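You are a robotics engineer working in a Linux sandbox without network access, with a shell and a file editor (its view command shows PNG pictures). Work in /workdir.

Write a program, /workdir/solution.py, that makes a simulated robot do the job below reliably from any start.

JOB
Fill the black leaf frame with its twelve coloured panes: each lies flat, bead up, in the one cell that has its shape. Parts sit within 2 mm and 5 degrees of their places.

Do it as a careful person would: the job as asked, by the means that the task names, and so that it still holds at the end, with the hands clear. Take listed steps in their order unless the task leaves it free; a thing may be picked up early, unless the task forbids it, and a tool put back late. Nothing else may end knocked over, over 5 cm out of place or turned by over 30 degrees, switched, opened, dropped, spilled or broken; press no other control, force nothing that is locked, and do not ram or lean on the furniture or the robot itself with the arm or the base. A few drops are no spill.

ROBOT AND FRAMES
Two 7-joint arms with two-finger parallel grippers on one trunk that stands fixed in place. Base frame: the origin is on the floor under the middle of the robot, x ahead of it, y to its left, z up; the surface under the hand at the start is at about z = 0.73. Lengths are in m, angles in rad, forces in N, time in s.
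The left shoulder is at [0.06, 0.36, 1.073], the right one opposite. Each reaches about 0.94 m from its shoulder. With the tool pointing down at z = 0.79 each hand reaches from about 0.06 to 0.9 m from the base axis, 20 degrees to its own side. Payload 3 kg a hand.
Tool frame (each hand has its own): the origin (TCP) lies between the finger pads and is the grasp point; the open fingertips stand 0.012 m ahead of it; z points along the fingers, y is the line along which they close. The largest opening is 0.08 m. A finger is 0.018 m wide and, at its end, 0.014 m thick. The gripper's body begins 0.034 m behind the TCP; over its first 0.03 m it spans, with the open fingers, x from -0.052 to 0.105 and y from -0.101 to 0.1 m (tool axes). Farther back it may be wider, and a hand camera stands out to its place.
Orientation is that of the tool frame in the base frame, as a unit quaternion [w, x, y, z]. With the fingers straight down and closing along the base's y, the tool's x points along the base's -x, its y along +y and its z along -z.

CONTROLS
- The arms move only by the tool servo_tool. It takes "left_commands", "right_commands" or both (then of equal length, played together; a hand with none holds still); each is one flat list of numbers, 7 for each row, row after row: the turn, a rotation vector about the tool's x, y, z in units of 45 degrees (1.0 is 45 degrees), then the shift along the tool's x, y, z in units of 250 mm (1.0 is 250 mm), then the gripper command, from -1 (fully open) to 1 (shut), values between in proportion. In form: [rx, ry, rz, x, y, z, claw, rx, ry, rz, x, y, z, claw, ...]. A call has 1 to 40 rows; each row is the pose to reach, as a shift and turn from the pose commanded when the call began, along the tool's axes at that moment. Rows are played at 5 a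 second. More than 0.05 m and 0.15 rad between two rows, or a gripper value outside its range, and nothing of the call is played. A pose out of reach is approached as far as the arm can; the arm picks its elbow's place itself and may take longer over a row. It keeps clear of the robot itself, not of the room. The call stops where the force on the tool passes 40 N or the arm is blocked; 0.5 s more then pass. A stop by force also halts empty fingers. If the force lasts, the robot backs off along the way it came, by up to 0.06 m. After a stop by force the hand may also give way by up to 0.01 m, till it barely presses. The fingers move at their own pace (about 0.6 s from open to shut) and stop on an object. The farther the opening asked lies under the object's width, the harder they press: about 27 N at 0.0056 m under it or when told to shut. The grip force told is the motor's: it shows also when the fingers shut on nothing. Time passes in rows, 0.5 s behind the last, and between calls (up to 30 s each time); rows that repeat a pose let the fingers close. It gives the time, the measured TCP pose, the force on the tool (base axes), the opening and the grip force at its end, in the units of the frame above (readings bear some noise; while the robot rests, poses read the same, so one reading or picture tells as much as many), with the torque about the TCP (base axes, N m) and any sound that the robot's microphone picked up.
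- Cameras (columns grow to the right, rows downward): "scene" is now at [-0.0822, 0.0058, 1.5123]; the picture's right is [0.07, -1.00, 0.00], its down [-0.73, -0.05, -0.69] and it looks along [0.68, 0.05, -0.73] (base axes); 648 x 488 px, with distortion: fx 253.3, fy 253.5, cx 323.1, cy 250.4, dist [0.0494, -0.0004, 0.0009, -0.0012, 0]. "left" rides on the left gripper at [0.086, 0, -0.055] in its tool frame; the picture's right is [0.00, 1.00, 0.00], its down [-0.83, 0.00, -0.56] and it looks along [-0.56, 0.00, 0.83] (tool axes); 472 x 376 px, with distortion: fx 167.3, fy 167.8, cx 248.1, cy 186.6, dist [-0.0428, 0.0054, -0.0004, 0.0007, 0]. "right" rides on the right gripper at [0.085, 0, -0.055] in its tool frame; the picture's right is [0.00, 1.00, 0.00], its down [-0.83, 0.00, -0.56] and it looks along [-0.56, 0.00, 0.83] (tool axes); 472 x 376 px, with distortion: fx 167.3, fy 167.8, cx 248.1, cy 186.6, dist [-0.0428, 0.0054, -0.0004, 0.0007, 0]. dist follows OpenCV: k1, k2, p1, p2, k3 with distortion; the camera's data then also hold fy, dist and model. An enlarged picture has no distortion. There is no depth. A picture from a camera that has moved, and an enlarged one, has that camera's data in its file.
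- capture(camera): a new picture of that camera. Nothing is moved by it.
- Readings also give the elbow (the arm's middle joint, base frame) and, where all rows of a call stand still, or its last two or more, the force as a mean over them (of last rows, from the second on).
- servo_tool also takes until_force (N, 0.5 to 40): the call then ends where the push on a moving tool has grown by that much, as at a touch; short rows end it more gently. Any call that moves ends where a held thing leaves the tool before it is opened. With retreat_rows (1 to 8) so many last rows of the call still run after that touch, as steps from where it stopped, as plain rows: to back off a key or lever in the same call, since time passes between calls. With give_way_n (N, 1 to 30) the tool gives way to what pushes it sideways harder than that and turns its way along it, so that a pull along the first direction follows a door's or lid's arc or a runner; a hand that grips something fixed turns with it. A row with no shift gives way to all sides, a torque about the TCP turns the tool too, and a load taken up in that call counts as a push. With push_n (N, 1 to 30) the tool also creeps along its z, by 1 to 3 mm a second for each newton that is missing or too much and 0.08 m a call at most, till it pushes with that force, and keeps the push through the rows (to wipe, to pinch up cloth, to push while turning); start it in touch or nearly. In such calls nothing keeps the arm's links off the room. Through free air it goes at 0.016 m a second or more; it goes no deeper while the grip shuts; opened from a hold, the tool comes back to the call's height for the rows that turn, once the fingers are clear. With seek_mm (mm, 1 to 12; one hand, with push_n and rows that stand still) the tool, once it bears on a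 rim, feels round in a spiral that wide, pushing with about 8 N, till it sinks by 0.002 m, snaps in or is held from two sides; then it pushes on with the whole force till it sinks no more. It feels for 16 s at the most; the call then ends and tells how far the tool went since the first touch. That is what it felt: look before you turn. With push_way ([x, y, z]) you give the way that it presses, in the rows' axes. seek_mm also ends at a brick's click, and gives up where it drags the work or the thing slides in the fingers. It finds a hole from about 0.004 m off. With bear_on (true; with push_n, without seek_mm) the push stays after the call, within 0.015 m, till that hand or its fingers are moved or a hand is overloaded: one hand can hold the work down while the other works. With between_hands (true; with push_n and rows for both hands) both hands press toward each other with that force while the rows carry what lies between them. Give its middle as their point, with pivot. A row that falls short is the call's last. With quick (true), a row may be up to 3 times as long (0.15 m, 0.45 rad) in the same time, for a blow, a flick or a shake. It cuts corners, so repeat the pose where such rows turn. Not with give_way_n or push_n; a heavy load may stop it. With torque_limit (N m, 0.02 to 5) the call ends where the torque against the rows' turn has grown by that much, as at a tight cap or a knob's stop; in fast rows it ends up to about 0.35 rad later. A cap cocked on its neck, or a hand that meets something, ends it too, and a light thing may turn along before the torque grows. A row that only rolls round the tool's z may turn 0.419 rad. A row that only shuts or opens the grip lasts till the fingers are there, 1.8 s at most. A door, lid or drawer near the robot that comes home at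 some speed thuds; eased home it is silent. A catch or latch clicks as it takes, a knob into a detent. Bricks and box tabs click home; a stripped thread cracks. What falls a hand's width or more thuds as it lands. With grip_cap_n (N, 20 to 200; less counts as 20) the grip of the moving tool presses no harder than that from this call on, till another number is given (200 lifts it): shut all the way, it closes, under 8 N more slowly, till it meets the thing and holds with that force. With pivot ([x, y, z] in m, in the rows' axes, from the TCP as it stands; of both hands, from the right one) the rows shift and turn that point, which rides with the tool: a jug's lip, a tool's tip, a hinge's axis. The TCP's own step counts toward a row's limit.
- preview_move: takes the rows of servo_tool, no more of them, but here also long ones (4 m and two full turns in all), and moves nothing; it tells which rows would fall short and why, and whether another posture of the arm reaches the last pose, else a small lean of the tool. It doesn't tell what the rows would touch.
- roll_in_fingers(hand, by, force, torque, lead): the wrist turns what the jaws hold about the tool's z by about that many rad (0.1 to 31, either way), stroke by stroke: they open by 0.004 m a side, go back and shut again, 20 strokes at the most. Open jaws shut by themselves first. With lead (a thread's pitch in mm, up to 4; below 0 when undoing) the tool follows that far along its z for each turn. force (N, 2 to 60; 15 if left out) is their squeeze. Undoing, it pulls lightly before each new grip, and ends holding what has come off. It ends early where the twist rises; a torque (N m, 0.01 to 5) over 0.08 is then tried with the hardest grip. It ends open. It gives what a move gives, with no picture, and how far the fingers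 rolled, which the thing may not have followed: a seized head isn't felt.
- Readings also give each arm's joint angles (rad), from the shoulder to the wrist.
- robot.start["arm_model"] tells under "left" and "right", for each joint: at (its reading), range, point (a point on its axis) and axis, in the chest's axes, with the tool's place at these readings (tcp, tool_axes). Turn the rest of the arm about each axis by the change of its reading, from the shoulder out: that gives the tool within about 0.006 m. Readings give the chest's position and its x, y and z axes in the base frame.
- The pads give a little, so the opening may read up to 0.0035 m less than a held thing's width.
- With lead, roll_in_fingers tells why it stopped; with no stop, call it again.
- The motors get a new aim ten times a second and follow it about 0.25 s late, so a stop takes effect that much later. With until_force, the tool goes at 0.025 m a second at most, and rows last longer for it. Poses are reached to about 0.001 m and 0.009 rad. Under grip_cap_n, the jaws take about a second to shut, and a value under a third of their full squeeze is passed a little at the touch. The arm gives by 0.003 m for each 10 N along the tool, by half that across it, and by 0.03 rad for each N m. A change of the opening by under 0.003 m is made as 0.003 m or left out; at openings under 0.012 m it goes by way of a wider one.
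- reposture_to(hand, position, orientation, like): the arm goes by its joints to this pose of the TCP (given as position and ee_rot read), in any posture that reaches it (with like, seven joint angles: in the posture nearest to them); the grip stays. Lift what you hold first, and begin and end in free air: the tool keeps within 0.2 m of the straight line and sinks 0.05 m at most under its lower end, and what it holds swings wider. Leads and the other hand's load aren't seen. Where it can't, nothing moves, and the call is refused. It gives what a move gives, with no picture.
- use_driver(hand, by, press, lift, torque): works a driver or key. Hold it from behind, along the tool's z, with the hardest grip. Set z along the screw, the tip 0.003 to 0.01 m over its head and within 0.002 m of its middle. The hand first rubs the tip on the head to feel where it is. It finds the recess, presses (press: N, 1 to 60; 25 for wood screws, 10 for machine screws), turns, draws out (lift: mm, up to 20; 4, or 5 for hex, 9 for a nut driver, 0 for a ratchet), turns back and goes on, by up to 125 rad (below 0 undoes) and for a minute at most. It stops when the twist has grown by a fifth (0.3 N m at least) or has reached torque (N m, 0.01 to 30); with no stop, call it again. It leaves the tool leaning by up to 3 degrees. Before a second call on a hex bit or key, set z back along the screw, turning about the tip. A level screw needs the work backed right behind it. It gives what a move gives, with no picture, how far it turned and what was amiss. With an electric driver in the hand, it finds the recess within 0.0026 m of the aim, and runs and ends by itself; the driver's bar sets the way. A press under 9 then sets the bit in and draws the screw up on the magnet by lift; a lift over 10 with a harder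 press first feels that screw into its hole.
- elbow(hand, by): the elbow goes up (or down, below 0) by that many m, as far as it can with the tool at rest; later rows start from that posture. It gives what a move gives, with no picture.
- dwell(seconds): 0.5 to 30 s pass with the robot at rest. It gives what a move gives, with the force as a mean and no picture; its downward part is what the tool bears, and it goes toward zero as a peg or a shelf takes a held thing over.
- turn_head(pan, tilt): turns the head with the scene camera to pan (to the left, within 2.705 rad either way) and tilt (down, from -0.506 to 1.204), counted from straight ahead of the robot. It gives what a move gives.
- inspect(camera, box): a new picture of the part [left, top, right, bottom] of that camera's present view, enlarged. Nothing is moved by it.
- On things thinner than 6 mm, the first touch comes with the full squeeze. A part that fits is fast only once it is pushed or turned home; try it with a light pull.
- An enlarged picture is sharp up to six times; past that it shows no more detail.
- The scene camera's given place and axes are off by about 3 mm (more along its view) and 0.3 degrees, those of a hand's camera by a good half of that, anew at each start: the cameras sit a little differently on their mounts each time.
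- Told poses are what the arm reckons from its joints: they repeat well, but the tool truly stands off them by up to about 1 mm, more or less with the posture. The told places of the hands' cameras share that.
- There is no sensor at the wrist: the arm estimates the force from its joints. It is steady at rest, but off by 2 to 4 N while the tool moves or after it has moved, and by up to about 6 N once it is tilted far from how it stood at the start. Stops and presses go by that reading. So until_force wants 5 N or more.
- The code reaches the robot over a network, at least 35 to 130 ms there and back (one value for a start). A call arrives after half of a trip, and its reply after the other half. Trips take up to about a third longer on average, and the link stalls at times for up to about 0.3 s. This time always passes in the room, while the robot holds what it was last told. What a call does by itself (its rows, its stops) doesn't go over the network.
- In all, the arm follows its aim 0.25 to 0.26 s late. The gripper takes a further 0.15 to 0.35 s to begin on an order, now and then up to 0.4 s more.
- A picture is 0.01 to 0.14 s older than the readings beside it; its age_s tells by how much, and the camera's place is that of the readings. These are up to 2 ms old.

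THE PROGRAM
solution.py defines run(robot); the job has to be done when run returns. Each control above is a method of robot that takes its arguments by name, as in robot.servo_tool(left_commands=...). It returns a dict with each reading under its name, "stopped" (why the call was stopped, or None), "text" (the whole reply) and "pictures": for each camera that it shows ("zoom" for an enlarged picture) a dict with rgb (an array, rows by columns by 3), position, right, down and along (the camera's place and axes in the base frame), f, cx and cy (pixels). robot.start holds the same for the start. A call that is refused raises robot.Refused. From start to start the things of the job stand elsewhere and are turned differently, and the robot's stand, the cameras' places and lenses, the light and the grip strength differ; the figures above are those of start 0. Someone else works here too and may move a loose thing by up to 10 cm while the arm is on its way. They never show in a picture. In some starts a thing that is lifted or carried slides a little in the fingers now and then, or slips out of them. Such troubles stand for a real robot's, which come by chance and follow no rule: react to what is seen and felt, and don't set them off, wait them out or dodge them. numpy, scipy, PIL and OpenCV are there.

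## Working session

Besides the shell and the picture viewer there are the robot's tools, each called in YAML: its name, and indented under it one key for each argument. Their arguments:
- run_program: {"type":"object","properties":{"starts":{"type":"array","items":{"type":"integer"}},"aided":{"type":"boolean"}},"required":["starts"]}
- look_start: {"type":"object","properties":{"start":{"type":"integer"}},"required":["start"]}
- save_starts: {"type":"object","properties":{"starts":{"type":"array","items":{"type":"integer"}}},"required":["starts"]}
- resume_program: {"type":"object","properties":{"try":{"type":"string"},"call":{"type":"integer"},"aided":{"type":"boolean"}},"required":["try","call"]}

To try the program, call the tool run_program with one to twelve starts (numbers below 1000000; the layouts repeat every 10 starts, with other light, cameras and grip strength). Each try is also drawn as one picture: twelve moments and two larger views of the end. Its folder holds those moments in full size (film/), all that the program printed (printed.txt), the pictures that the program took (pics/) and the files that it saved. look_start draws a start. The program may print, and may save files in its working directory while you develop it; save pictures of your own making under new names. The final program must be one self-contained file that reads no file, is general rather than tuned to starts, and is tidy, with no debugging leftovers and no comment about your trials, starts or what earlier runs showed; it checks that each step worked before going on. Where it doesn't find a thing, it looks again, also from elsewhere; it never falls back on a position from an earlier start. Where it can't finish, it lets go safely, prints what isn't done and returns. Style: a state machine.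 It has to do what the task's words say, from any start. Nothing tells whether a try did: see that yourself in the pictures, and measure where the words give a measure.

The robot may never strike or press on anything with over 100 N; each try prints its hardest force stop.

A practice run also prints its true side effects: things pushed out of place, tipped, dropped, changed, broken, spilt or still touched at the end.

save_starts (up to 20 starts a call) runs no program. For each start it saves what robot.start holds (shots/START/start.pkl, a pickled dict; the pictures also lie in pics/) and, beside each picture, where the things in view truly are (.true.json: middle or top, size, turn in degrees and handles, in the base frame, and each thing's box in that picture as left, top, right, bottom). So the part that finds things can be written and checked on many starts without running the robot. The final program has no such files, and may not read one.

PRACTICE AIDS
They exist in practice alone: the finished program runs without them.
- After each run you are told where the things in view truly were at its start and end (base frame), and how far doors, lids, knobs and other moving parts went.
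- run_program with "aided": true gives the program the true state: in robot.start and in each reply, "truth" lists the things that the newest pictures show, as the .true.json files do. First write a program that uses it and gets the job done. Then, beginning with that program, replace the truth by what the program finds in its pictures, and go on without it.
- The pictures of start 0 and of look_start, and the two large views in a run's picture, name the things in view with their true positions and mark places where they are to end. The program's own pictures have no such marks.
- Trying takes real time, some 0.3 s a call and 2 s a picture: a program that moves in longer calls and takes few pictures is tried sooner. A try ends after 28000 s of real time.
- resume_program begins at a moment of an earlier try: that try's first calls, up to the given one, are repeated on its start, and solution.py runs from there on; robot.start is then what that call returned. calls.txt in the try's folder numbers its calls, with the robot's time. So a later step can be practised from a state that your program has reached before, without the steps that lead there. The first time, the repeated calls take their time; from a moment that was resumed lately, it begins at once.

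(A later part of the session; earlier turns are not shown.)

run_program:
  starts: [310,421,532,643,754,865,976,1087,1198,1309,1416,1528]

```text
start 310: the program ran to its end; ended at 474 s after 292 calls; force stops 0; side effects: none; picture: runs/022_start310/film.png
truly, at the start (base frame, m): leaf pane middle [0.533, -0.236, 0.739], turned -11.0 degrees; leaf pane middle [0.715, 0.188, 0.739], turned -173.0 degrees; leaf pane middle [0.701, -0.254, 0.739], turned 141.0 degrees; leaf pane middle [0.872, 0.282, 0.739], turned 135.0 degrees; leaf pane middle [0.841, -0.162, 0.739], turned -102.0 degrees; leaf pane middle [0.682, 0.254, 0.739], turned 85.0 degrees; leaf pane middle [0.695, -0.175, 0.739], turned 38.0 degrees; leaf pane middle [0.845, 0.191, 0.739], turned 32.0 degrees; leaf pane middle [0.528, 0.147, 0.739], turned 112.0 degrees; leaf pane middle [0.484, -0.074, 0.739], turned -82.0 degrees; leaf pane middle [0.599, 0.175, 0.739], turned 68.0 degrees; leaf pane middle [0.795, -0.256, 0.74], turned 71.0 degrees; leaf frame middle [0.71, 0.009, 0.736], turned -90.0 degrees; large silicone mat middle [0.71, 0.01, 0.731], turned -90.0 degrees; letter s block middle [0.675, 0.385, 0.742], turned -65.0 degrees; letter n block middle [0.61, 0.445, 0.742], turned -165.0 degrees
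truly, at the end (base frame, m): leaf pane middle [0.654, -0.04, 0.745], turned -90.0 degrees; leaf pane middle [0.681, -0.048, 0.745], turned -90.0 degrees; leaf pane middle [0.723, -0.049, 0.745], turned -90.0 degrees; leaf pane middle [0.734, -0.039, 0.745], turned -90.0 degrees; leaf pane middle [0.761, -0.007, 0.745], turned -90.0 degrees; leaf pane middle [0.764, 0.029, 0.745], turned -90.0 degrees; leaf pane middle [0.729, 0.059, 0.745], turned -90.0 degrees; leaf pane middle [0.717, 0.067, 0.745], turned -90.0 degrees; leaf pane middle [0.68, 0.062, 0.745], turned -90.0 degrees; leaf pane middle [0.652, 0.058, 0.745], turned -90.0 degrees; leaf pane middle [0.681, 0.01, 0.745], turned -90.0 degrees; leaf pane middle [0.624, 0.004, 0.745], turned -90.0 degrees; brass lock middle [0.6, 0.535, 0.741], turned -75.0 degrees; letter n block middle [0.61, 0.445, 0.742], turned -165.0 degrees; iron chase middle [0.69, 0.61, 0.742], turned -90.0 degrees; letter s block middle [0.675, 0.385, 0.742], turned -65.0 degrees
The red heart pane isn't where it was last seen; looking for it.

start 421: the program ran to its end; ended at 540 s after 323 calls; force stops 0; side effects: none; picture: runs/022_start421/film.png
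truly, at the start (base frame, m): leaf pane middle [0.491, -0.153, 0.739], turned 5.0 degrees; leaf pane middle [0.667, 0.217, 0.739], turned -163.0 degrees; leaf pane middle [0.702, -0.253, 0.739], turned 144.0 degrees; leaf pane middle [0.91, 0.139, 0.739], turned 147.0 degrees; leaf pane middle [0.821, -0.159, 0.739], turned -87.0 degrees; leaf pane middle [0.698, 0.28, 0.739], turned 96.0 degrees; leaf pane middle [0.69, -0.174, 0.739], turned 39.0 degrees; leaf pane middle [0.822, 0.199, 0.739], turned 43.0 degrees; leaf pane middle [0.568, 0.255, 0.739], turned 103.0 degrees; leaf pane middle [0.586, -0.174, 0.739], turned -96.0 degrees; leaf pane middle [0.556, 0.172, 0.739], turned 73.0 degrees; leaf pane middle [0.855, -0.244, 0.74], turned 73.0 degrees; leaf frame middle [0.71, 0.009, 0.736], turned -90.0 degrees; large silicone mat middle [0.71, 0.01, 0.731], turned -90.0 degrees; letter s block middle [0.675, 0.385, 0.742], turned -65.0 degrees
truly, at the end (base frame, m): leaf pane middle [0.655, -0.041, 0.745], turned -90.0 degrees; leaf pane middle [0.681, -0.048, 0.745], turned -90.0 degrees; leaf pane middle [0.723, -0.049, 0.745], turned -90.0 degrees; leaf pane middle [0.734, -0.039, 0.745], turned -89.0 degrees; leaf pane middle [0.761, -0.007, 0.745], turned -90.0 degrees; leaf pane middle [0.763, 0.029, 0.745], turned -90.0 degrees; leaf pane middle [0.73, 0.059, 0.745], turned -90.0 degrees; leaf pane middle [0.717, 0.067, 0.745], turned -90.0 degrees; leaf pane middle [0.679, 0.062, 0.745], turned -90.0 degrees; leaf pane middle [0.652, 0.057, 0.745], turned -90.0 degrees; leaf pane middle [0.681, 0.01, 0.745], turned -90.0 degrees; leaf pane middle [0.623, 0.003, 0.745], turned -90.0 degrees; brass lock middle [0.6, 0.535, 0.741], turned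 -75.0 degrees; letter n block middle [0.61, 0.445, 0.742], turned -165.0 degrees; iron chase middle [0.69, 0.61, 0.742], turned -90.0 degrees; letter s block middle [0.675, 0.385, 0.742], turned -65.0 degrees
The yellow left lower pane has slipped out of the fingers; looking for it.

start 532: the program ran to its end; ended at 501 s after 316 calls; force stops 0; side effects: none; picture: runs/022_start532/film.png
truly, at the start (base frame, m): leaf pane middle [0.533, -0.208, 0.739], turned 1.0 degrees; leaf pane middle [0.69, 0.244, 0.739], turned 160.0 degrees; leaf pane middle [0.655, -0.203, 0.739], turned 144.0 degrees; leaf pane middle [0.896, 0.24, 0.739], turned 155.0 degrees; leaf pane middle [0.779, -0.12, 0.739], turned -86.0 degrees; leaf pane middle [0.651, 0.327, 0.739], turned 68.0 degrees; leaf pane middle [0.645, -0.125, 0.739], turned 38.0 degrees; leaf pane middle [0.787, 0.257, 0.739], turned 55.0 degrees; leaf pane middle [0.484, 0.232, 0.739], turned 116.0 degrees; leaf pane middle [0.543, -0.12, 0.739], turned -105.0 degrees; leaf pane middle [0.453, 0.101, 0.739], turned 108.0 degrees; leaf pane middle [0.835, -0.189, 0.74], turned 112.0 degrees; letter s block middle [0.625, 0.435, 0.742], turned -65.0 degrees; letter n block middle [0.56, 0.495, 0.742], turned -165.0 degrees; leaf frame middle [0.66, 0.059, 0.736], turned -90.0 degrees; large silicone mat middle [0.66, 0.06, 0.731], turned -90.0 degrees
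truly, at the end (base frame, m): leaf pane middle [0.604, 0.01, 0.745], turned -90.0 degrees; leaf pane middle [0.632, 0.002, 0.745], turned -89.0 degrees; leaf pane middle [0.673, 0.001, 0.745], turned -90.0 degrees; leaf pane middle [0.684, 0.011, 0.745], turned -90.0 degrees; leaf pane middle [0.711, 0.043, 0.745], turned -90.0 degrees; leaf pane middle [0.713, 0.079, 0.745], turned -90.0 degrees; leaf pane middle [0.679, 0.109, 0.745], turned -90.0 degrees; leaf pane middle [0.668, 0.117, 0.745], turned -90.0 degrees; leaf pane middle [0.629, 0.112, 0.745], turned -90.0 degrees; leaf pane middle [0.602, 0.108, 0.745], turned -90.0 degrees; leaf pane middle [0.631, 0.06, 0.745], turned -90.0 degrees; leaf pane middle [0.574, 0.053, 0.745], turned -90.0 degrees; brass lock middle [0.55, 0.585, 0.741], turned -75.0 degrees; letter n block middle [0.56, 0.495, 0.742], turned -165.0 degrees; letter s block middle [0.625, 0.435, 0.742], turned -65.0 degrees; iron chase middle [0.64, 0.66, 0.742], turned -90.0 degrees
The red left tip pane has slipped out of the fingers; looking for it.

start 643: the program ran to its end; ended at 506 s after 310 calls; force stops 0; side effects: none; picture: runs/022_start643/film.png
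truly, at the start (base frame, m): leaf pane middle [0.498, -0.204, 0.739], turned 7.0 degrees; leaf pane middle [0.674, 0.261, 0.739], turned -139.0 degrees; leaf pane middle [0.652, -0.203, 0.739], turned 144.0 degrees; leaf pane middle [0.902, 0.278, 0.739], turned 160.0 degrees; leaf pane middle [0.774, -0.136, 0.739], turned -95.0 degrees; leaf pane middle [0.63, 0.34, 0.739], turned 104.0 degrees; leaf pane middle [0.645, -0.125, 0.739], turned 38.0 degrees; leaf pane middle [0.896, 0.125, 0.739], turned 22.0 degrees; leaf pane middle [0.508, 0.334, 0.739], turned 117.0 degrees; leaf pane middle [0.467, 0.007, 0.739], turned -127.0 degrees; leaf pane middle [0.487, 0.21, 0.739], turned 80.0 degrees; leaf pane middle [0.75, -0.23, 0.74], turned 91.0 degrees; leaf frame middle [0.66, 0.059, 0.736], turned -90.0 degrees; large silicone mat middle [0.66, 0.06, 0.731], turned -90.0 degrees; letter s block middle [0.625, 0.435, 0.742], turned -65.0 degrees; letter n block middle [0.56, 0.495, 0.742], turned -165.0 degrees
truly, at the end (base frame, m): leaf pane middle [0.604, 0.009, 0.745], turned -90.0 degrees; leaf pane middle [0.632, 0.002, 0.745], turned -90.0 degrees; leaf pane middle [0.673, 0.001, 0.745], turned -90.0 degrees; leaf pane middle [0.684, 0.011, 0.745], turned -90.0 degrees; leaf pane middle [0.711, 0.043, 0.745], turned -90.0 degrees; leaf pane middle [0.713, 0.08, 0.745], turned -90.0 degrees; leaf pane middle [0.679, 0.109, 0.745], turned -90.0 degrees; leaf pane middle [0.667, 0.117, 0.745], turned -90.0 degrees; leaf pane middle [0.629, 0.112, 0.745], turned -91.0 degrees; leaf pane middle [0.602, 0.108, 0.745], turned -90.0 degrees; leaf pane middle [0.631, 0.06, 0.745], turned -90.0 degrees; leaf pane middle [0.573, 0.054, 0.745], turned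 -90.0 degrees; brass lock middle [0.55, 0.585, 0.741], turned -75.0 degrees; letter n block middle [0.56, 0.495, 0.742], turned -165.0 degrees; letter s block middle [0.625, 0.435, 0.742], turned -65.0 degrees; iron chase middle [0.64, 0.66, 0.742], turned -90.0 degrees

start 754: the program ran to its end; ended at 540 s after 318 calls; force stops 0; side effects: none; picture: runs/022_start754/film.png
truly, at the start (base frame, m): leaf pane middle [0.544, -0.195, 0.739], turned -17.0 degrees; leaf pane middle [0.686, 0.237, 0.739], turned -169.0 degrees; leaf pane middle [0.652, -0.204, 0.739], turned 144.0 degrees; leaf pane middle [0.887, 0.238, 0.739], turned 122.0 degrees; leaf pane middle [0.878, -0.044, 0.739], turned -93.0 degrees; leaf pane middle [0.63, 0.309, 0.739], turned 81.0 degrees; leaf pane middle [0.645, -0.126, 0.739], turned 38.0 degrees; leaf pane middle [0.777, 0.278, 0.739], turned 49.0 degrees; leaf pane middle [0.518, 0.289, 0.739], turned 113.0 degrees; leaf pane middle [0.434, -0.056, 0.739], turned -76.0 degrees; leaf pane middle [0.474, 0.193, 0.739], turned 54.0 degrees; leaf pane middle [0.756, -0.175, 0.74], turned 120.0 degrees; leaf frame middle [0.66, 0.058, 0.736], turned -90.0 degrees; large silicone mat middle [0.66, 0.06, 0.731], turned -90.0 degrees; letter s block middle [0.625, 0.435, 0.742], turned -65.0 degrees; letter n block middle [0.56, 0.495, 0.742], turned -165.0 degrees
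truly, at the end (base frame, m): leaf pane middle [0.604, 0.01, 0.745], turned -90.0 degrees; leaf pane middle [0.632, 0.001, 0.745], turned -90.0 degrees; leaf pane middle [0.673, 0.001, 0.745], turned -90.0 degrees; leaf pane middle [0.684, 0.011, 0.745], turned -90.0 degrees; leaf pane middle [0.711, 0.043, 0.745], turned -90.0 degrees; leaf pane middle [0.714, 0.079, 0.745], turned -90.0 degrees; leaf pane middle [0.679, 0.109, 0.745], turned -90.0 degrees; leaf pane middle [0.667, 0.117, 0.745], turned -90.0 degrees; leaf pane middle [0.63, 0.112, 0.745], turned -90.0 degrees; leaf pane middle [0.602, 0.108, 0.745], turned -90.0 degrees; leaf pane middle [0.631, 0.06, 0.745], turned -90.0 degrees; leaf pane middle [0.573, 0.053, 0.745], turned -89.0 degrees; brass lock middle [0.55, 0.585, 0.741], turned -75.0 degrees; letter n block middle [0.56, 0.495, 0.742], turned -165.0 degrees; letter s block middle [0.625, 0.435, 0.742], turned -65.0 degrees; iron chase middle [0.64, 0.66, 0.742], turned -90.0 degrees

start 865: the program ran to its end; ended at 493 s after 306 calls; force stops 0; side effects: none; picture: runs/022_start865/film.png
truly, at the start (base frame, m): leaf pane middle [0.452, -0.172, 0.739], turned -10.0 degrees; leaf pane middle [0.654, 0.229, 0.739], turned -156.0 degrees; leaf pane middle [0.652, -0.203, 0.739], turned 144.0 degrees; leaf pane middle [0.897, 0.255, 0.739], turned 164.0 degrees; leaf pane middle [0.825, -0.112, 0.739], turned -80.0 degrees; leaf pane middle [0.654, 0.323, 0.739], turned 113.0 degrees; leaf pane middle [0.645, -0.125, 0.739], turned 38.0 degrees; leaf pane middle [0.786, 0.281, 0.739], turned 40.0 degrees; leaf pane middle [0.548, 0.328, 0.739], turned 66.0 degrees; leaf pane middle [0.538, -0.119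, 0.739], turned -102.0 degrees; leaf pane middle [0.525, 0.229, 0.739], turned 77.0 degrees; leaf pane middle [0.801, -0.184, 0.74], turned 92.0 degrees; letter s block middle [0.625, 0.435, 0.742], turned -65.0 degrees; leaf frame middle [0.66, 0.059, 0.736], turned -90.0 degrees; letter n block middle [0.56, 0.495, 0.742], turned -165.0 degrees; large silicone mat middle [0.66, 0.06, 0.731], turned -90.0 degrees
truly, at the end (base frame, m): leaf pane middle [0.604, 0.01, 0.745], turned -90.0 degrees; leaf pane middle [0.631, 0.002, 0.745], turned -89.0 degrees; leaf pane middle [0.673, 0.001, 0.745], turned -90.0 degrees; leaf pane middle [0.684, 0.011, 0.745], turned -90.0 degrees; leaf pane middle [0.711, 0.043, 0.745], turned -89.0 degrees; leaf pane middle [0.713, 0.079, 0.745], turned -90.0 degrees; leaf pane middle [0.679, 0.109, 0.745], turned -90.0 degrees; leaf pane middle [0.667, 0.117, 0.745], turned -90.0 degrees; leaf pane middle [0.63, 0.112, 0.745], turned -90.0 degrees; leaf pane middle [0.602, 0.108, 0.745], turned -90.0 degrees; leaf pane middle [0.631, 0.06, 0.745], turned -90.0 degrees; leaf pane middle [0.573, 0.054, 0.745], turned -90.0 degrees; brass lock middle [0.55, 0.585, 0.741], turned -75.0 degrees; letter n block middle [0.56, 0.495, 0.742], turned -165.0 degrees; letter s block middle [0.625, 0.435, 0.742], turned -65.0 degrees; iron chase middle [0.64, 0.66, 0.742], turned -90.0 degrees
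The red heart pane isn't where it was last seen; looking for it.

start 976: the program ran to its end; ended at 541 s after 319 calls; force stops 0; side effects: none; picture: runs/022_start976/film.png
truly, at the start (base frame, m): leaf pane middle [0.588, -0.239, 0.739], turned 0.0 degrees; leaf pane middle [0.659, 0.23, 0.739], turned -145.0 degrees; leaf pane middle [0.702, -0.253, 0.739], turned 144.0 degrees; leaf pane middle [0.808, 0.285, 0.739], turned 151.0 degrees; leaf pane middle [0.85, -0.161, 0.739], turned -94.0 degrees; leaf pane middle [0.692, 0.309, 0.739], turned 91.0 degrees; leaf pane middle [0.709, -0.174, 0.739], turned 37.0 degrees; leaf pane middle [0.863, 0.191, 0.739], turned 30.0 degrees; leaf pane middle [0.544, 0.24, 0.739], turned 109.0 degrees; leaf pane middle [0.537, -0.122, 0.739], turned -87.0 degrees; leaf pane middle [0.473, 0.069, 0.739], turned 104.0 degrees; leaf pane middle [0.884, -0.235, 0.74], turned 108.0 degrees; letter s block middle [0.675, 0.385, 0.742], turned -65.0 degrees; letter n block middle [0.61, 0.445, 0.742], turned -165.0 degrees; letter a block middle [0.75, 0.43, 0.742], turned 80.0 degrees; brass lock middle [0.6, 0.535, 0.741], turned -75.0 degrees
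truly, at the end (base frame, m): leaf pane middle [0.654, -0.04, 0.745], turned -90.0 degrees; leaf pane middle [0.681, -0.048, 0.745], turned -90.0 degrees; leaf pane middle [0.723, -0.049, 0.745], turned -90.0 degrees; leaf pane middle [0.735, -0.039, 0.745], turned -90.0 degrees; leaf pane middle [0.762, -0.007, 0.745], turned -90.0 degrees; leaf pane middle [0.763, 0.029, 0.745], turned -90.0 degrees; leaf pane middle [0.729, 0.059, 0.745], turned -90.0 degrees; leaf pane middle [0.718, 0.067, 0.745], turned -90.0 degrees; leaf pane middle [0.68, 0.062, 0.745], turned -90.0 degrees; leaf pane middle [0.652, 0.058, 0.745], turned -90.0 degrees; leaf pane middle [0.681, 0.01, 0.745], turned -90.0 degrees; leaf pane middle [0.624, 0.003, 0.745], turned -89.0 degrees; brass lock middle [0.6, 0.535, 0.741], turned -75.0 degrees; letter n block middle [0.61, 0.445, 0.742], turned -165.0 degrees; iron chase middle [0.69, 0.61, 0.742], turned -90.0 degrees; letter s block middle [0.675, 0.385, 0.742], turned -65.0 degrees

start 1087: the program ran to its end; ended at 503 s after 307 calls; force stops 0; side effects: none; picture: runs/022_start1087/film.png
truly, at the start (base frame, m): leaf pane middle [0.558, -0.264, 0.739], turned -3.0 degrees; leaf pane middle [0.701, 0.185, 0.739], turned -160.0 degrees; leaf pane middle [0.727, -0.258, 0.739], turned 144.0 degrees; leaf pane middle [0.876, 0.303, 0.739], turned 108.0 degrees; leaf pane middle [0.829, -0.158, 0.739], turned -98.0 degrees; leaf pane middle [0.696, 0.289, 0.739], turned 79.0 degrees; leaf pane middle [0.687, -0.175, 0.739], turned 39.0 degrees; leaf pane middle [0.822, 0.196, 0.739], turned 31.0 degrees; leaf pane middle [0.522, 0.19, 0.739], turned 123.0 degrees; leaf pane middle [0.505,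 -0.089, 0.739], turned -123.0 degrees; leaf pane middle [0.502, 0.087, 0.739], turned 49.0 degrees; leaf pane middle [0.922, -0.219, 0.74], turned 102.0 degrees; letter s block middle [0.675, 0.385, 0.742], turned -65.0 degrees; leaf frame middle [0.71, 0.008, 0.736], turned -90.0 degrees; large silicone mat middle [0.71, 0.01, 0.731], turned -90.0 degrees; letter a block middle [0.75, 0.43, 0.742], turned 80.0 degrees
truly, at the end (base frame, m): leaf pane middle [0.654, -0.041, 0.745], turned -90.0 degrees; leaf pane middle [0.681, -0.048, 0.745], turned -89.0 degrees; leaf pane middle [0.723, -0.049, 0.745], turned -90.0 degrees; leaf pane middle [0.734, -0.039, 0.745], turned -90.0 degrees; leaf pane middle [0.761, -0.007, 0.745], turned -90.0 degrees; leaf pane middle [0.763, 0.029, 0.745], turned -90.0 degrees; leaf pane middle [0.73, 0.059, 0.745], turned -90.0 degrees; leaf pane middle [0.717, 0.067, 0.745], turned -90.0 degrees; leaf pane middle [0.68, 0.061, 0.745], turned -90.0 degrees; leaf pane middle [0.652, 0.058, 0.745], turned -90.0 degrees; leaf pane middle [0.681, 0.01, 0.745], turned -90.0 degrees; leaf pane middle [0.623, 0.003, 0.745], turned -89.0 degrees; brass lock middle [0.6, 0.535, 0.741], turned -75.0 degrees; letter n block middle [0.61, 0.445, 0.742], turned -165.0 degrees; iron chase middle [0.69, 0.61, 0.742], turned -90.0 degrees; letter s block middle [0.675, 0.385, 0.742], turned -65.0 degrees

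start 1198: the program ran to its end; ended at 522 s after 305 calls; force stops 0; side effects: none; picture: runs/022_start1198/film.png
truly, at the start (base frame, m): leaf pane middle [0.494, -0.155, 0.739], turned 4.0 degrees; leaf pane middle [0.736, 0.18, 0.739], turned -172.0 degrees; leaf pane middle [0.702, -0.253, 0.739], turned 144.0 degrees; leaf pane middle [0.821, 0.279, 0.739], turned 154.0 degrees; leaf pane middle [0.866, -0.154, 0.739], turned -87.0 degrees; leaf pane middle [0.692, 0.258, 0.739], turned 97.0 degrees; leaf pane middle [0.695, -0.175, 0.739], turned 38.0 degrees; leaf pane middle [0.83, 0.194, 0.739], turned 35.0 degrees; leaf pane middle [0.514, 0.254, 0.739], turned 79.0 degrees; leaf pane middle [0.519, -0.029, 0.739], turned -129.0 degrees; leaf pane middle [0.489, 0.112, 0.739], turned 47.0 degrees; leaf pane middle [0.921, -0.227, 0.74], turned 111.0 degrees; letter s block middle [0.675, 0.385, 0.742], turned -65.0 degrees; letter n block middle [0.61, 0.445, 0.742], turned -165.0 degrees; letter a block middle [0.75, 0.43, 0.742], turned 80.0 degrees; brass lock middle [0.6, 0.535, 0.741], turned -75.0 degrees
truly, at the end (base frame, m): leaf pane middle [0.654, -0.04, 0.745], turned -90.0 degrees; leaf pane middle [0.682, -0.048, 0.745], turned -89.0 degrees; leaf pane middle [0.723, -0.049, 0.745], turned -90.0 degrees; leaf pane middle [0.734, -0.039, 0.745], turned -90.0 degrees; leaf pane middle [0.761, -0.007, 0.745], turned -90.0 degrees; leaf pane middle [0.764, 0.029, 0.745], turned -90.0 degrees; leaf pane middle [0.73, 0.059, 0.745], turned -90.0 degrees; leaf pane middle [0.717, 0.067, 0.745], turned -90.0 degrees; leaf pane middle [0.679, 0.062, 0.745], turned -90.0 degrees; leaf pane middle [0.652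, 0.058, 0.745], turned -90.0 degrees; leaf pane middle [0.681, 0.01, 0.745], turned -90.0 degrees; leaf pane middle [0.624, 0.003, 0.745], turned -89.0 degrees; brass lock middle [0.6, 0.535, 0.741], turned -75.0 degrees; letter n block middle [0.61, 0.445, 0.742], turned -165.0 degrees; iron chase middle [0.69, 0.61, 0.742], turned -90.0 degrees; letter s block middle [0.675, 0.385, 0.742], turned -65.0 degrees

start 1309: the program ran to its end; ended at 530 s after 314 calls; force stops 0; side effects: none; picture: runs/022_start1309/film.png
truly, at the start (base frame, m): leaf pane middle [0.514, -0.142, 0.739], turned 30.0 degrees; leaf pane middle [0.698, 0.209, 0.739], turned -151.0 degrees; leaf pane middle [0.702, -0.253, 0.739], turned 144.0 degrees; leaf pane middle [0.913, 0.184, 0.739], turned 132.0 degrees; leaf pane middle [0.891, -0.161, 0.739], turned -78.0 degrees; leaf pane middle [0.711, 0.279, 0.739], turned 87.0 degrees; leaf pane middle [0.694, -0.173, 0.739], turned 37.0 degrees; leaf pane middle [0.826, 0.222, 0.739], turned 33.0 degrees; leaf pane middle [0.531, 0.259, 0.739], turned 124.0 degrees; leaf pane middle [0.603, -0.188, 0.739], turned -85.0 degrees; leaf pane middle [0.506, 0.092, 0.739], turned 58.0 degrees; leaf pane middle [0.836, -0.27, 0.74], turned 86.0 degrees; leaf frame middle [0.71, 0.009, 0.736], turned -90.0 degrees; large silicone mat middle [0.71, 0.01, 0.731], turned -90.0 degrees; letter s block middle [0.675, 0.385, 0.742], turned -65.0 degrees; letter n block middle [0.61, 0.445, 0.742], turned -165.0 degrees
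truly, at the end (base frame, m): leaf pane middle [0.655, -0.04, 0.745], turned -90.0 degrees; leaf pane middle [0.681, -0.049, 0.745], turned -90.0 degrees; leaf pane middle [0.723, -0.049, 0.745], turned -90.0 degrees; leaf pane middle [0.734, -0.039, 0.745], turned -90.0 degrees; leaf pane middle [0.761, -0.007, 0.745], turned -89.0 degrees; leaf pane middle [0.763, 0.029, 0.745], turned -90.0 degrees; leaf pane middle [0.729, 0.059, 0.745], turned -90.0 degrees; leaf pane middle [0.718, 0.067, 0.745], turned -90.0 degrees; leaf pane middle [0.679, 0.062, 0.745], turned -90.0 degrees; leaf pane middle [0.652, 0.058, 0.745], turned -90.0 degrees; leaf pane middle [0.681, 0.01, 0.745], turned -90.0 degrees; leaf pane middle [0.624, 0.003, 0.745], turned -90.0 degrees; brass lock middle [0.6, 0.535, 0.741], turned -75.0 degrees; letter n block middle [0.61, 0.445, 0.742], turned -165.0 degrees; iron chase middle [0.69, 0.61, 0.742], turned -90.0 degrees; letter s block middle [0.675, 0.385, 0.742], turned -65.0 degrees

start 1416: the program ran to its end; ended at 536 s after 324 calls; force stops 0; side effects: none; picture: runs/022_start1416/film.png
truly, at the start (base frame, m): leaf pane middle [0.588, -0.239, 0.739], turned 0.0 degrees; leaf pane middle [0.659, 0.23, 0.739], turned -145.0 degrees; leaf pane middle [0.702, -0.254, 0.739], turned 144.0 degrees; leaf pane middle [0.808, 0.285, 0.739], turned 151.0 degrees; leaf pane middle [0.85, -0.162, 0.739], turned -94.0 degrees; leaf pane middle [0.692, 0.309, 0.739], turned 91.0 degrees; leaf pane middle [0.708, -0.174, 0.739], turned 37.0 degrees; leaf pane middle [0.863, 0.191, 0.739], turned 30.0 degrees; leaf pane middle [0.544, 0.24, 0.739], turned 109.0 degrees; leaf pane middle [0.537, -0.122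, 0.739], turned -87.0 degrees; leaf pane middle [0.473, 0.069, 0.739], turned 104.0 degrees; leaf pane middle [0.884, -0.236, 0.74], turned 108.0 degrees; leaf frame middle [0.71, 0.008, 0.736], turned -90.0 degrees; large silicone mat middle [0.71, 0.01, 0.731], turned -90.0 degrees; letter s block middle [0.675, 0.385, 0.742], turned -65.0 degrees; letter a block middle [0.75, 0.43, 0.742], turned 80.0 degrees
truly, at the end (base frame, m): leaf pane middle [0.654, -0.04, 0.745], turned -90.0 degrees; leaf pane middle [0.682, -0.048, 0.745], turned -90.0 degrees; leaf pane middle [0.723, -0.05, 0.745], turned -90.0 degrees; leaf pane middle [0.734, -0.039, 0.745], turned -89.0 degrees; leaf pane middle [0.761, -0.008, 0.745], turned -90.0 degrees; leaf pane middle [0.764, 0.029, 0.745], turned -90.0 degrees; leaf pane middle [0.73, 0.059, 0.745], turned -90.0 degrees; leaf pane middle [0.718, 0.067, 0.745], turned -90.0 degrees; leaf pane middle [0.679, 0.062, 0.745], turned -90.0 degrees; leaf pane middle [0.651, 0.058, 0.745], turned -90.0 degrees; leaf pane middle [0.681, 0.01, 0.745], turned -90.0 degrees; leaf pane middle [0.624, 0.003, 0.745], turned -89.0 degrees; brass lock middle [0.6, 0.535, 0.741], turned -75.0 degrees; letter n block middle [0.61, 0.445, 0.742], turned -165.0 degrees; iron chase middle [0.69, 0.61, 0.742], turned -90.0 degrees; letter s block middle [0.675, 0.385, 0.742], turned -65.0 degrees

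start 1528: the program ran to its end; ended at 520 s after 315 calls; force stops 0; side effects: none; picture: runs/022_start1528/film.png
truly, at the start (base frame, m): leaf pane middle [0.494, -0.155, 0.739], turned 4.0 degrees; leaf pane middle [0.736, 0.18, 0.739], turned -172.0 degrees; leaf pane middle [0.702, -0.254, 0.739], turned 144.0 degrees; leaf pane middle [0.821, 0.278, 0.739], turned 154.0 degrees; leaf pane middle [0.866, -0.155, 0.739], turned -87.0 degrees; leaf pane middle [0.692, 0.258, 0.739], turned 97.0 degrees; leaf pane middle [0.695, -0.176, 0.739], turned 38.0 degrees; leaf pane middle [0.83, 0.193, 0.739], turned 35.0 degrees; leaf pane middle [0.514, 0.253, 0.739], turned 79.0 degrees; leaf pane middle [0.519, -0.029, 0.739], turned -129.0 degrees; leaf pane middle [0.489, 0.111, 0.739], turned 47.0 degrees; leaf pane middle [0.921, -0.228, 0.74], turned 111.0 degrees; letter s block middle [0.675, 0.385, 0.742], turned -65.0 degrees; letter n block middle [0.61, 0.445, 0.742], turned -165.0 degrees; letter a block middle [0.75, 0.43, 0.742], turned 80.0 degrees; brass lock middle [0.6, 0.535, 0.741], turned -75.0 degrees
truly, at the end (base frame, m): leaf pane middle [0.654, -0.04, 0.745], turned -90.0 degrees; leaf pane middle [0.681, -0.048, 0.745], turned -90.0 degrees; leaf pane middle [0.722, -0.049, 0.745], turned -90.0 degrees; leaf pane middle [0.734, -0.039, 0.745], turned -89.0 degrees; leaf pane middle [0.761, -0.008, 0.745], turned -90.0 degrees; leaf pane middle [0.763, 0.029, 0.745], turned -90.0 degrees; leaf pane middle [0.729, 0.059, 0.745], turned -91.0 degrees; leaf pane middle [0.717, 0.067, 0.745], turned -90.0 degrees; leaf pane middle [0.68, 0.061, 0.745], turned -90.0 degrees; leaf pane middle [0.652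, 0.057, 0.745], turned -91.0 degrees; leaf pane middle [0.681, 0.01, 0.745], turned -90.0 degrees; leaf pane middle [0.624, 0.003, 0.745], turned -89.0 degrees; brass lock middle [0.6, 0.535, 0.741], turned -75.0 degrees; letter n block middle [0.61, 0.445, 0.742], turned -165.0 degrees; iron chase middle [0.69, 0.61, 0.742], turned -90.0 degrees; letter s block middle [0.675, 0.385, 0.742], turned -65.0 degrees
```

```bash
cd /workdir; cmp solution.py final_v2.py && grep -n "open(\|pickle\|truth\|print(\|import " solution.py | cut -c1-130; grep -n -i "#.*\(start\|run\|trial\|try\)" solution.py; awk 'length>120' solution.py | wc -l; python - <<'EOF'
import glob
from PIL import Image
ims=[]
for s in (421,532):
    fs=sorted(glob.glob(f'runs/022_start{s}/pics/*.png'))
    # the wide view of the last review comes just before its twelve close looks
    c=[f for f in fs[-20:]]
    best=max(c,key=lambda f:(lambda a:(a[...,1]>a[...,2]+40).mean())(__import__('numpy').asarray(Image.open(f).convert('RGB')).astype(int)))
    i=Image.open(best).convert('RGB');i.thumbnail((560,460));ims.append(i);print(best)
W=Image.new('RGB',(1120,460));[W.paste(i,(560*k,0)) for k,i in enumerate(ims)];W.save('m.png')
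EOF
```

```text
7:import math
8:from collections import Counter, namedtuple
9:from functools import partial
11:import cv2
12:import numpy as np
13:from scipy.optimize import least_squares
14:from scipy.spatial.transform import Rotation
969:                print(f"Giving up: {reason}")
972:            print(f"Not done: the {pane.name} isn't in its cell.")
1257:            print(f"The {pane.name} isn't where it was last seen; looking for it.")
1329:        print(f"The {self.pane.name} has slipped out of the fingers; looking for it.")
69:# -------------------------------------------------------------------------------- geometry
0
runs/022_start421/pics/360_zoom.png
runs/022_start532/pics/346_zoom.png
```

View /workdir/m.png

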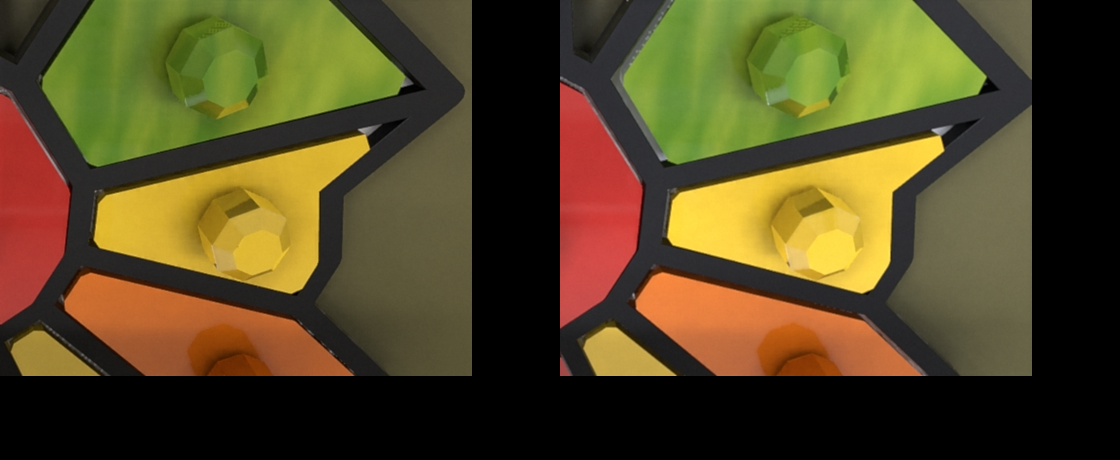

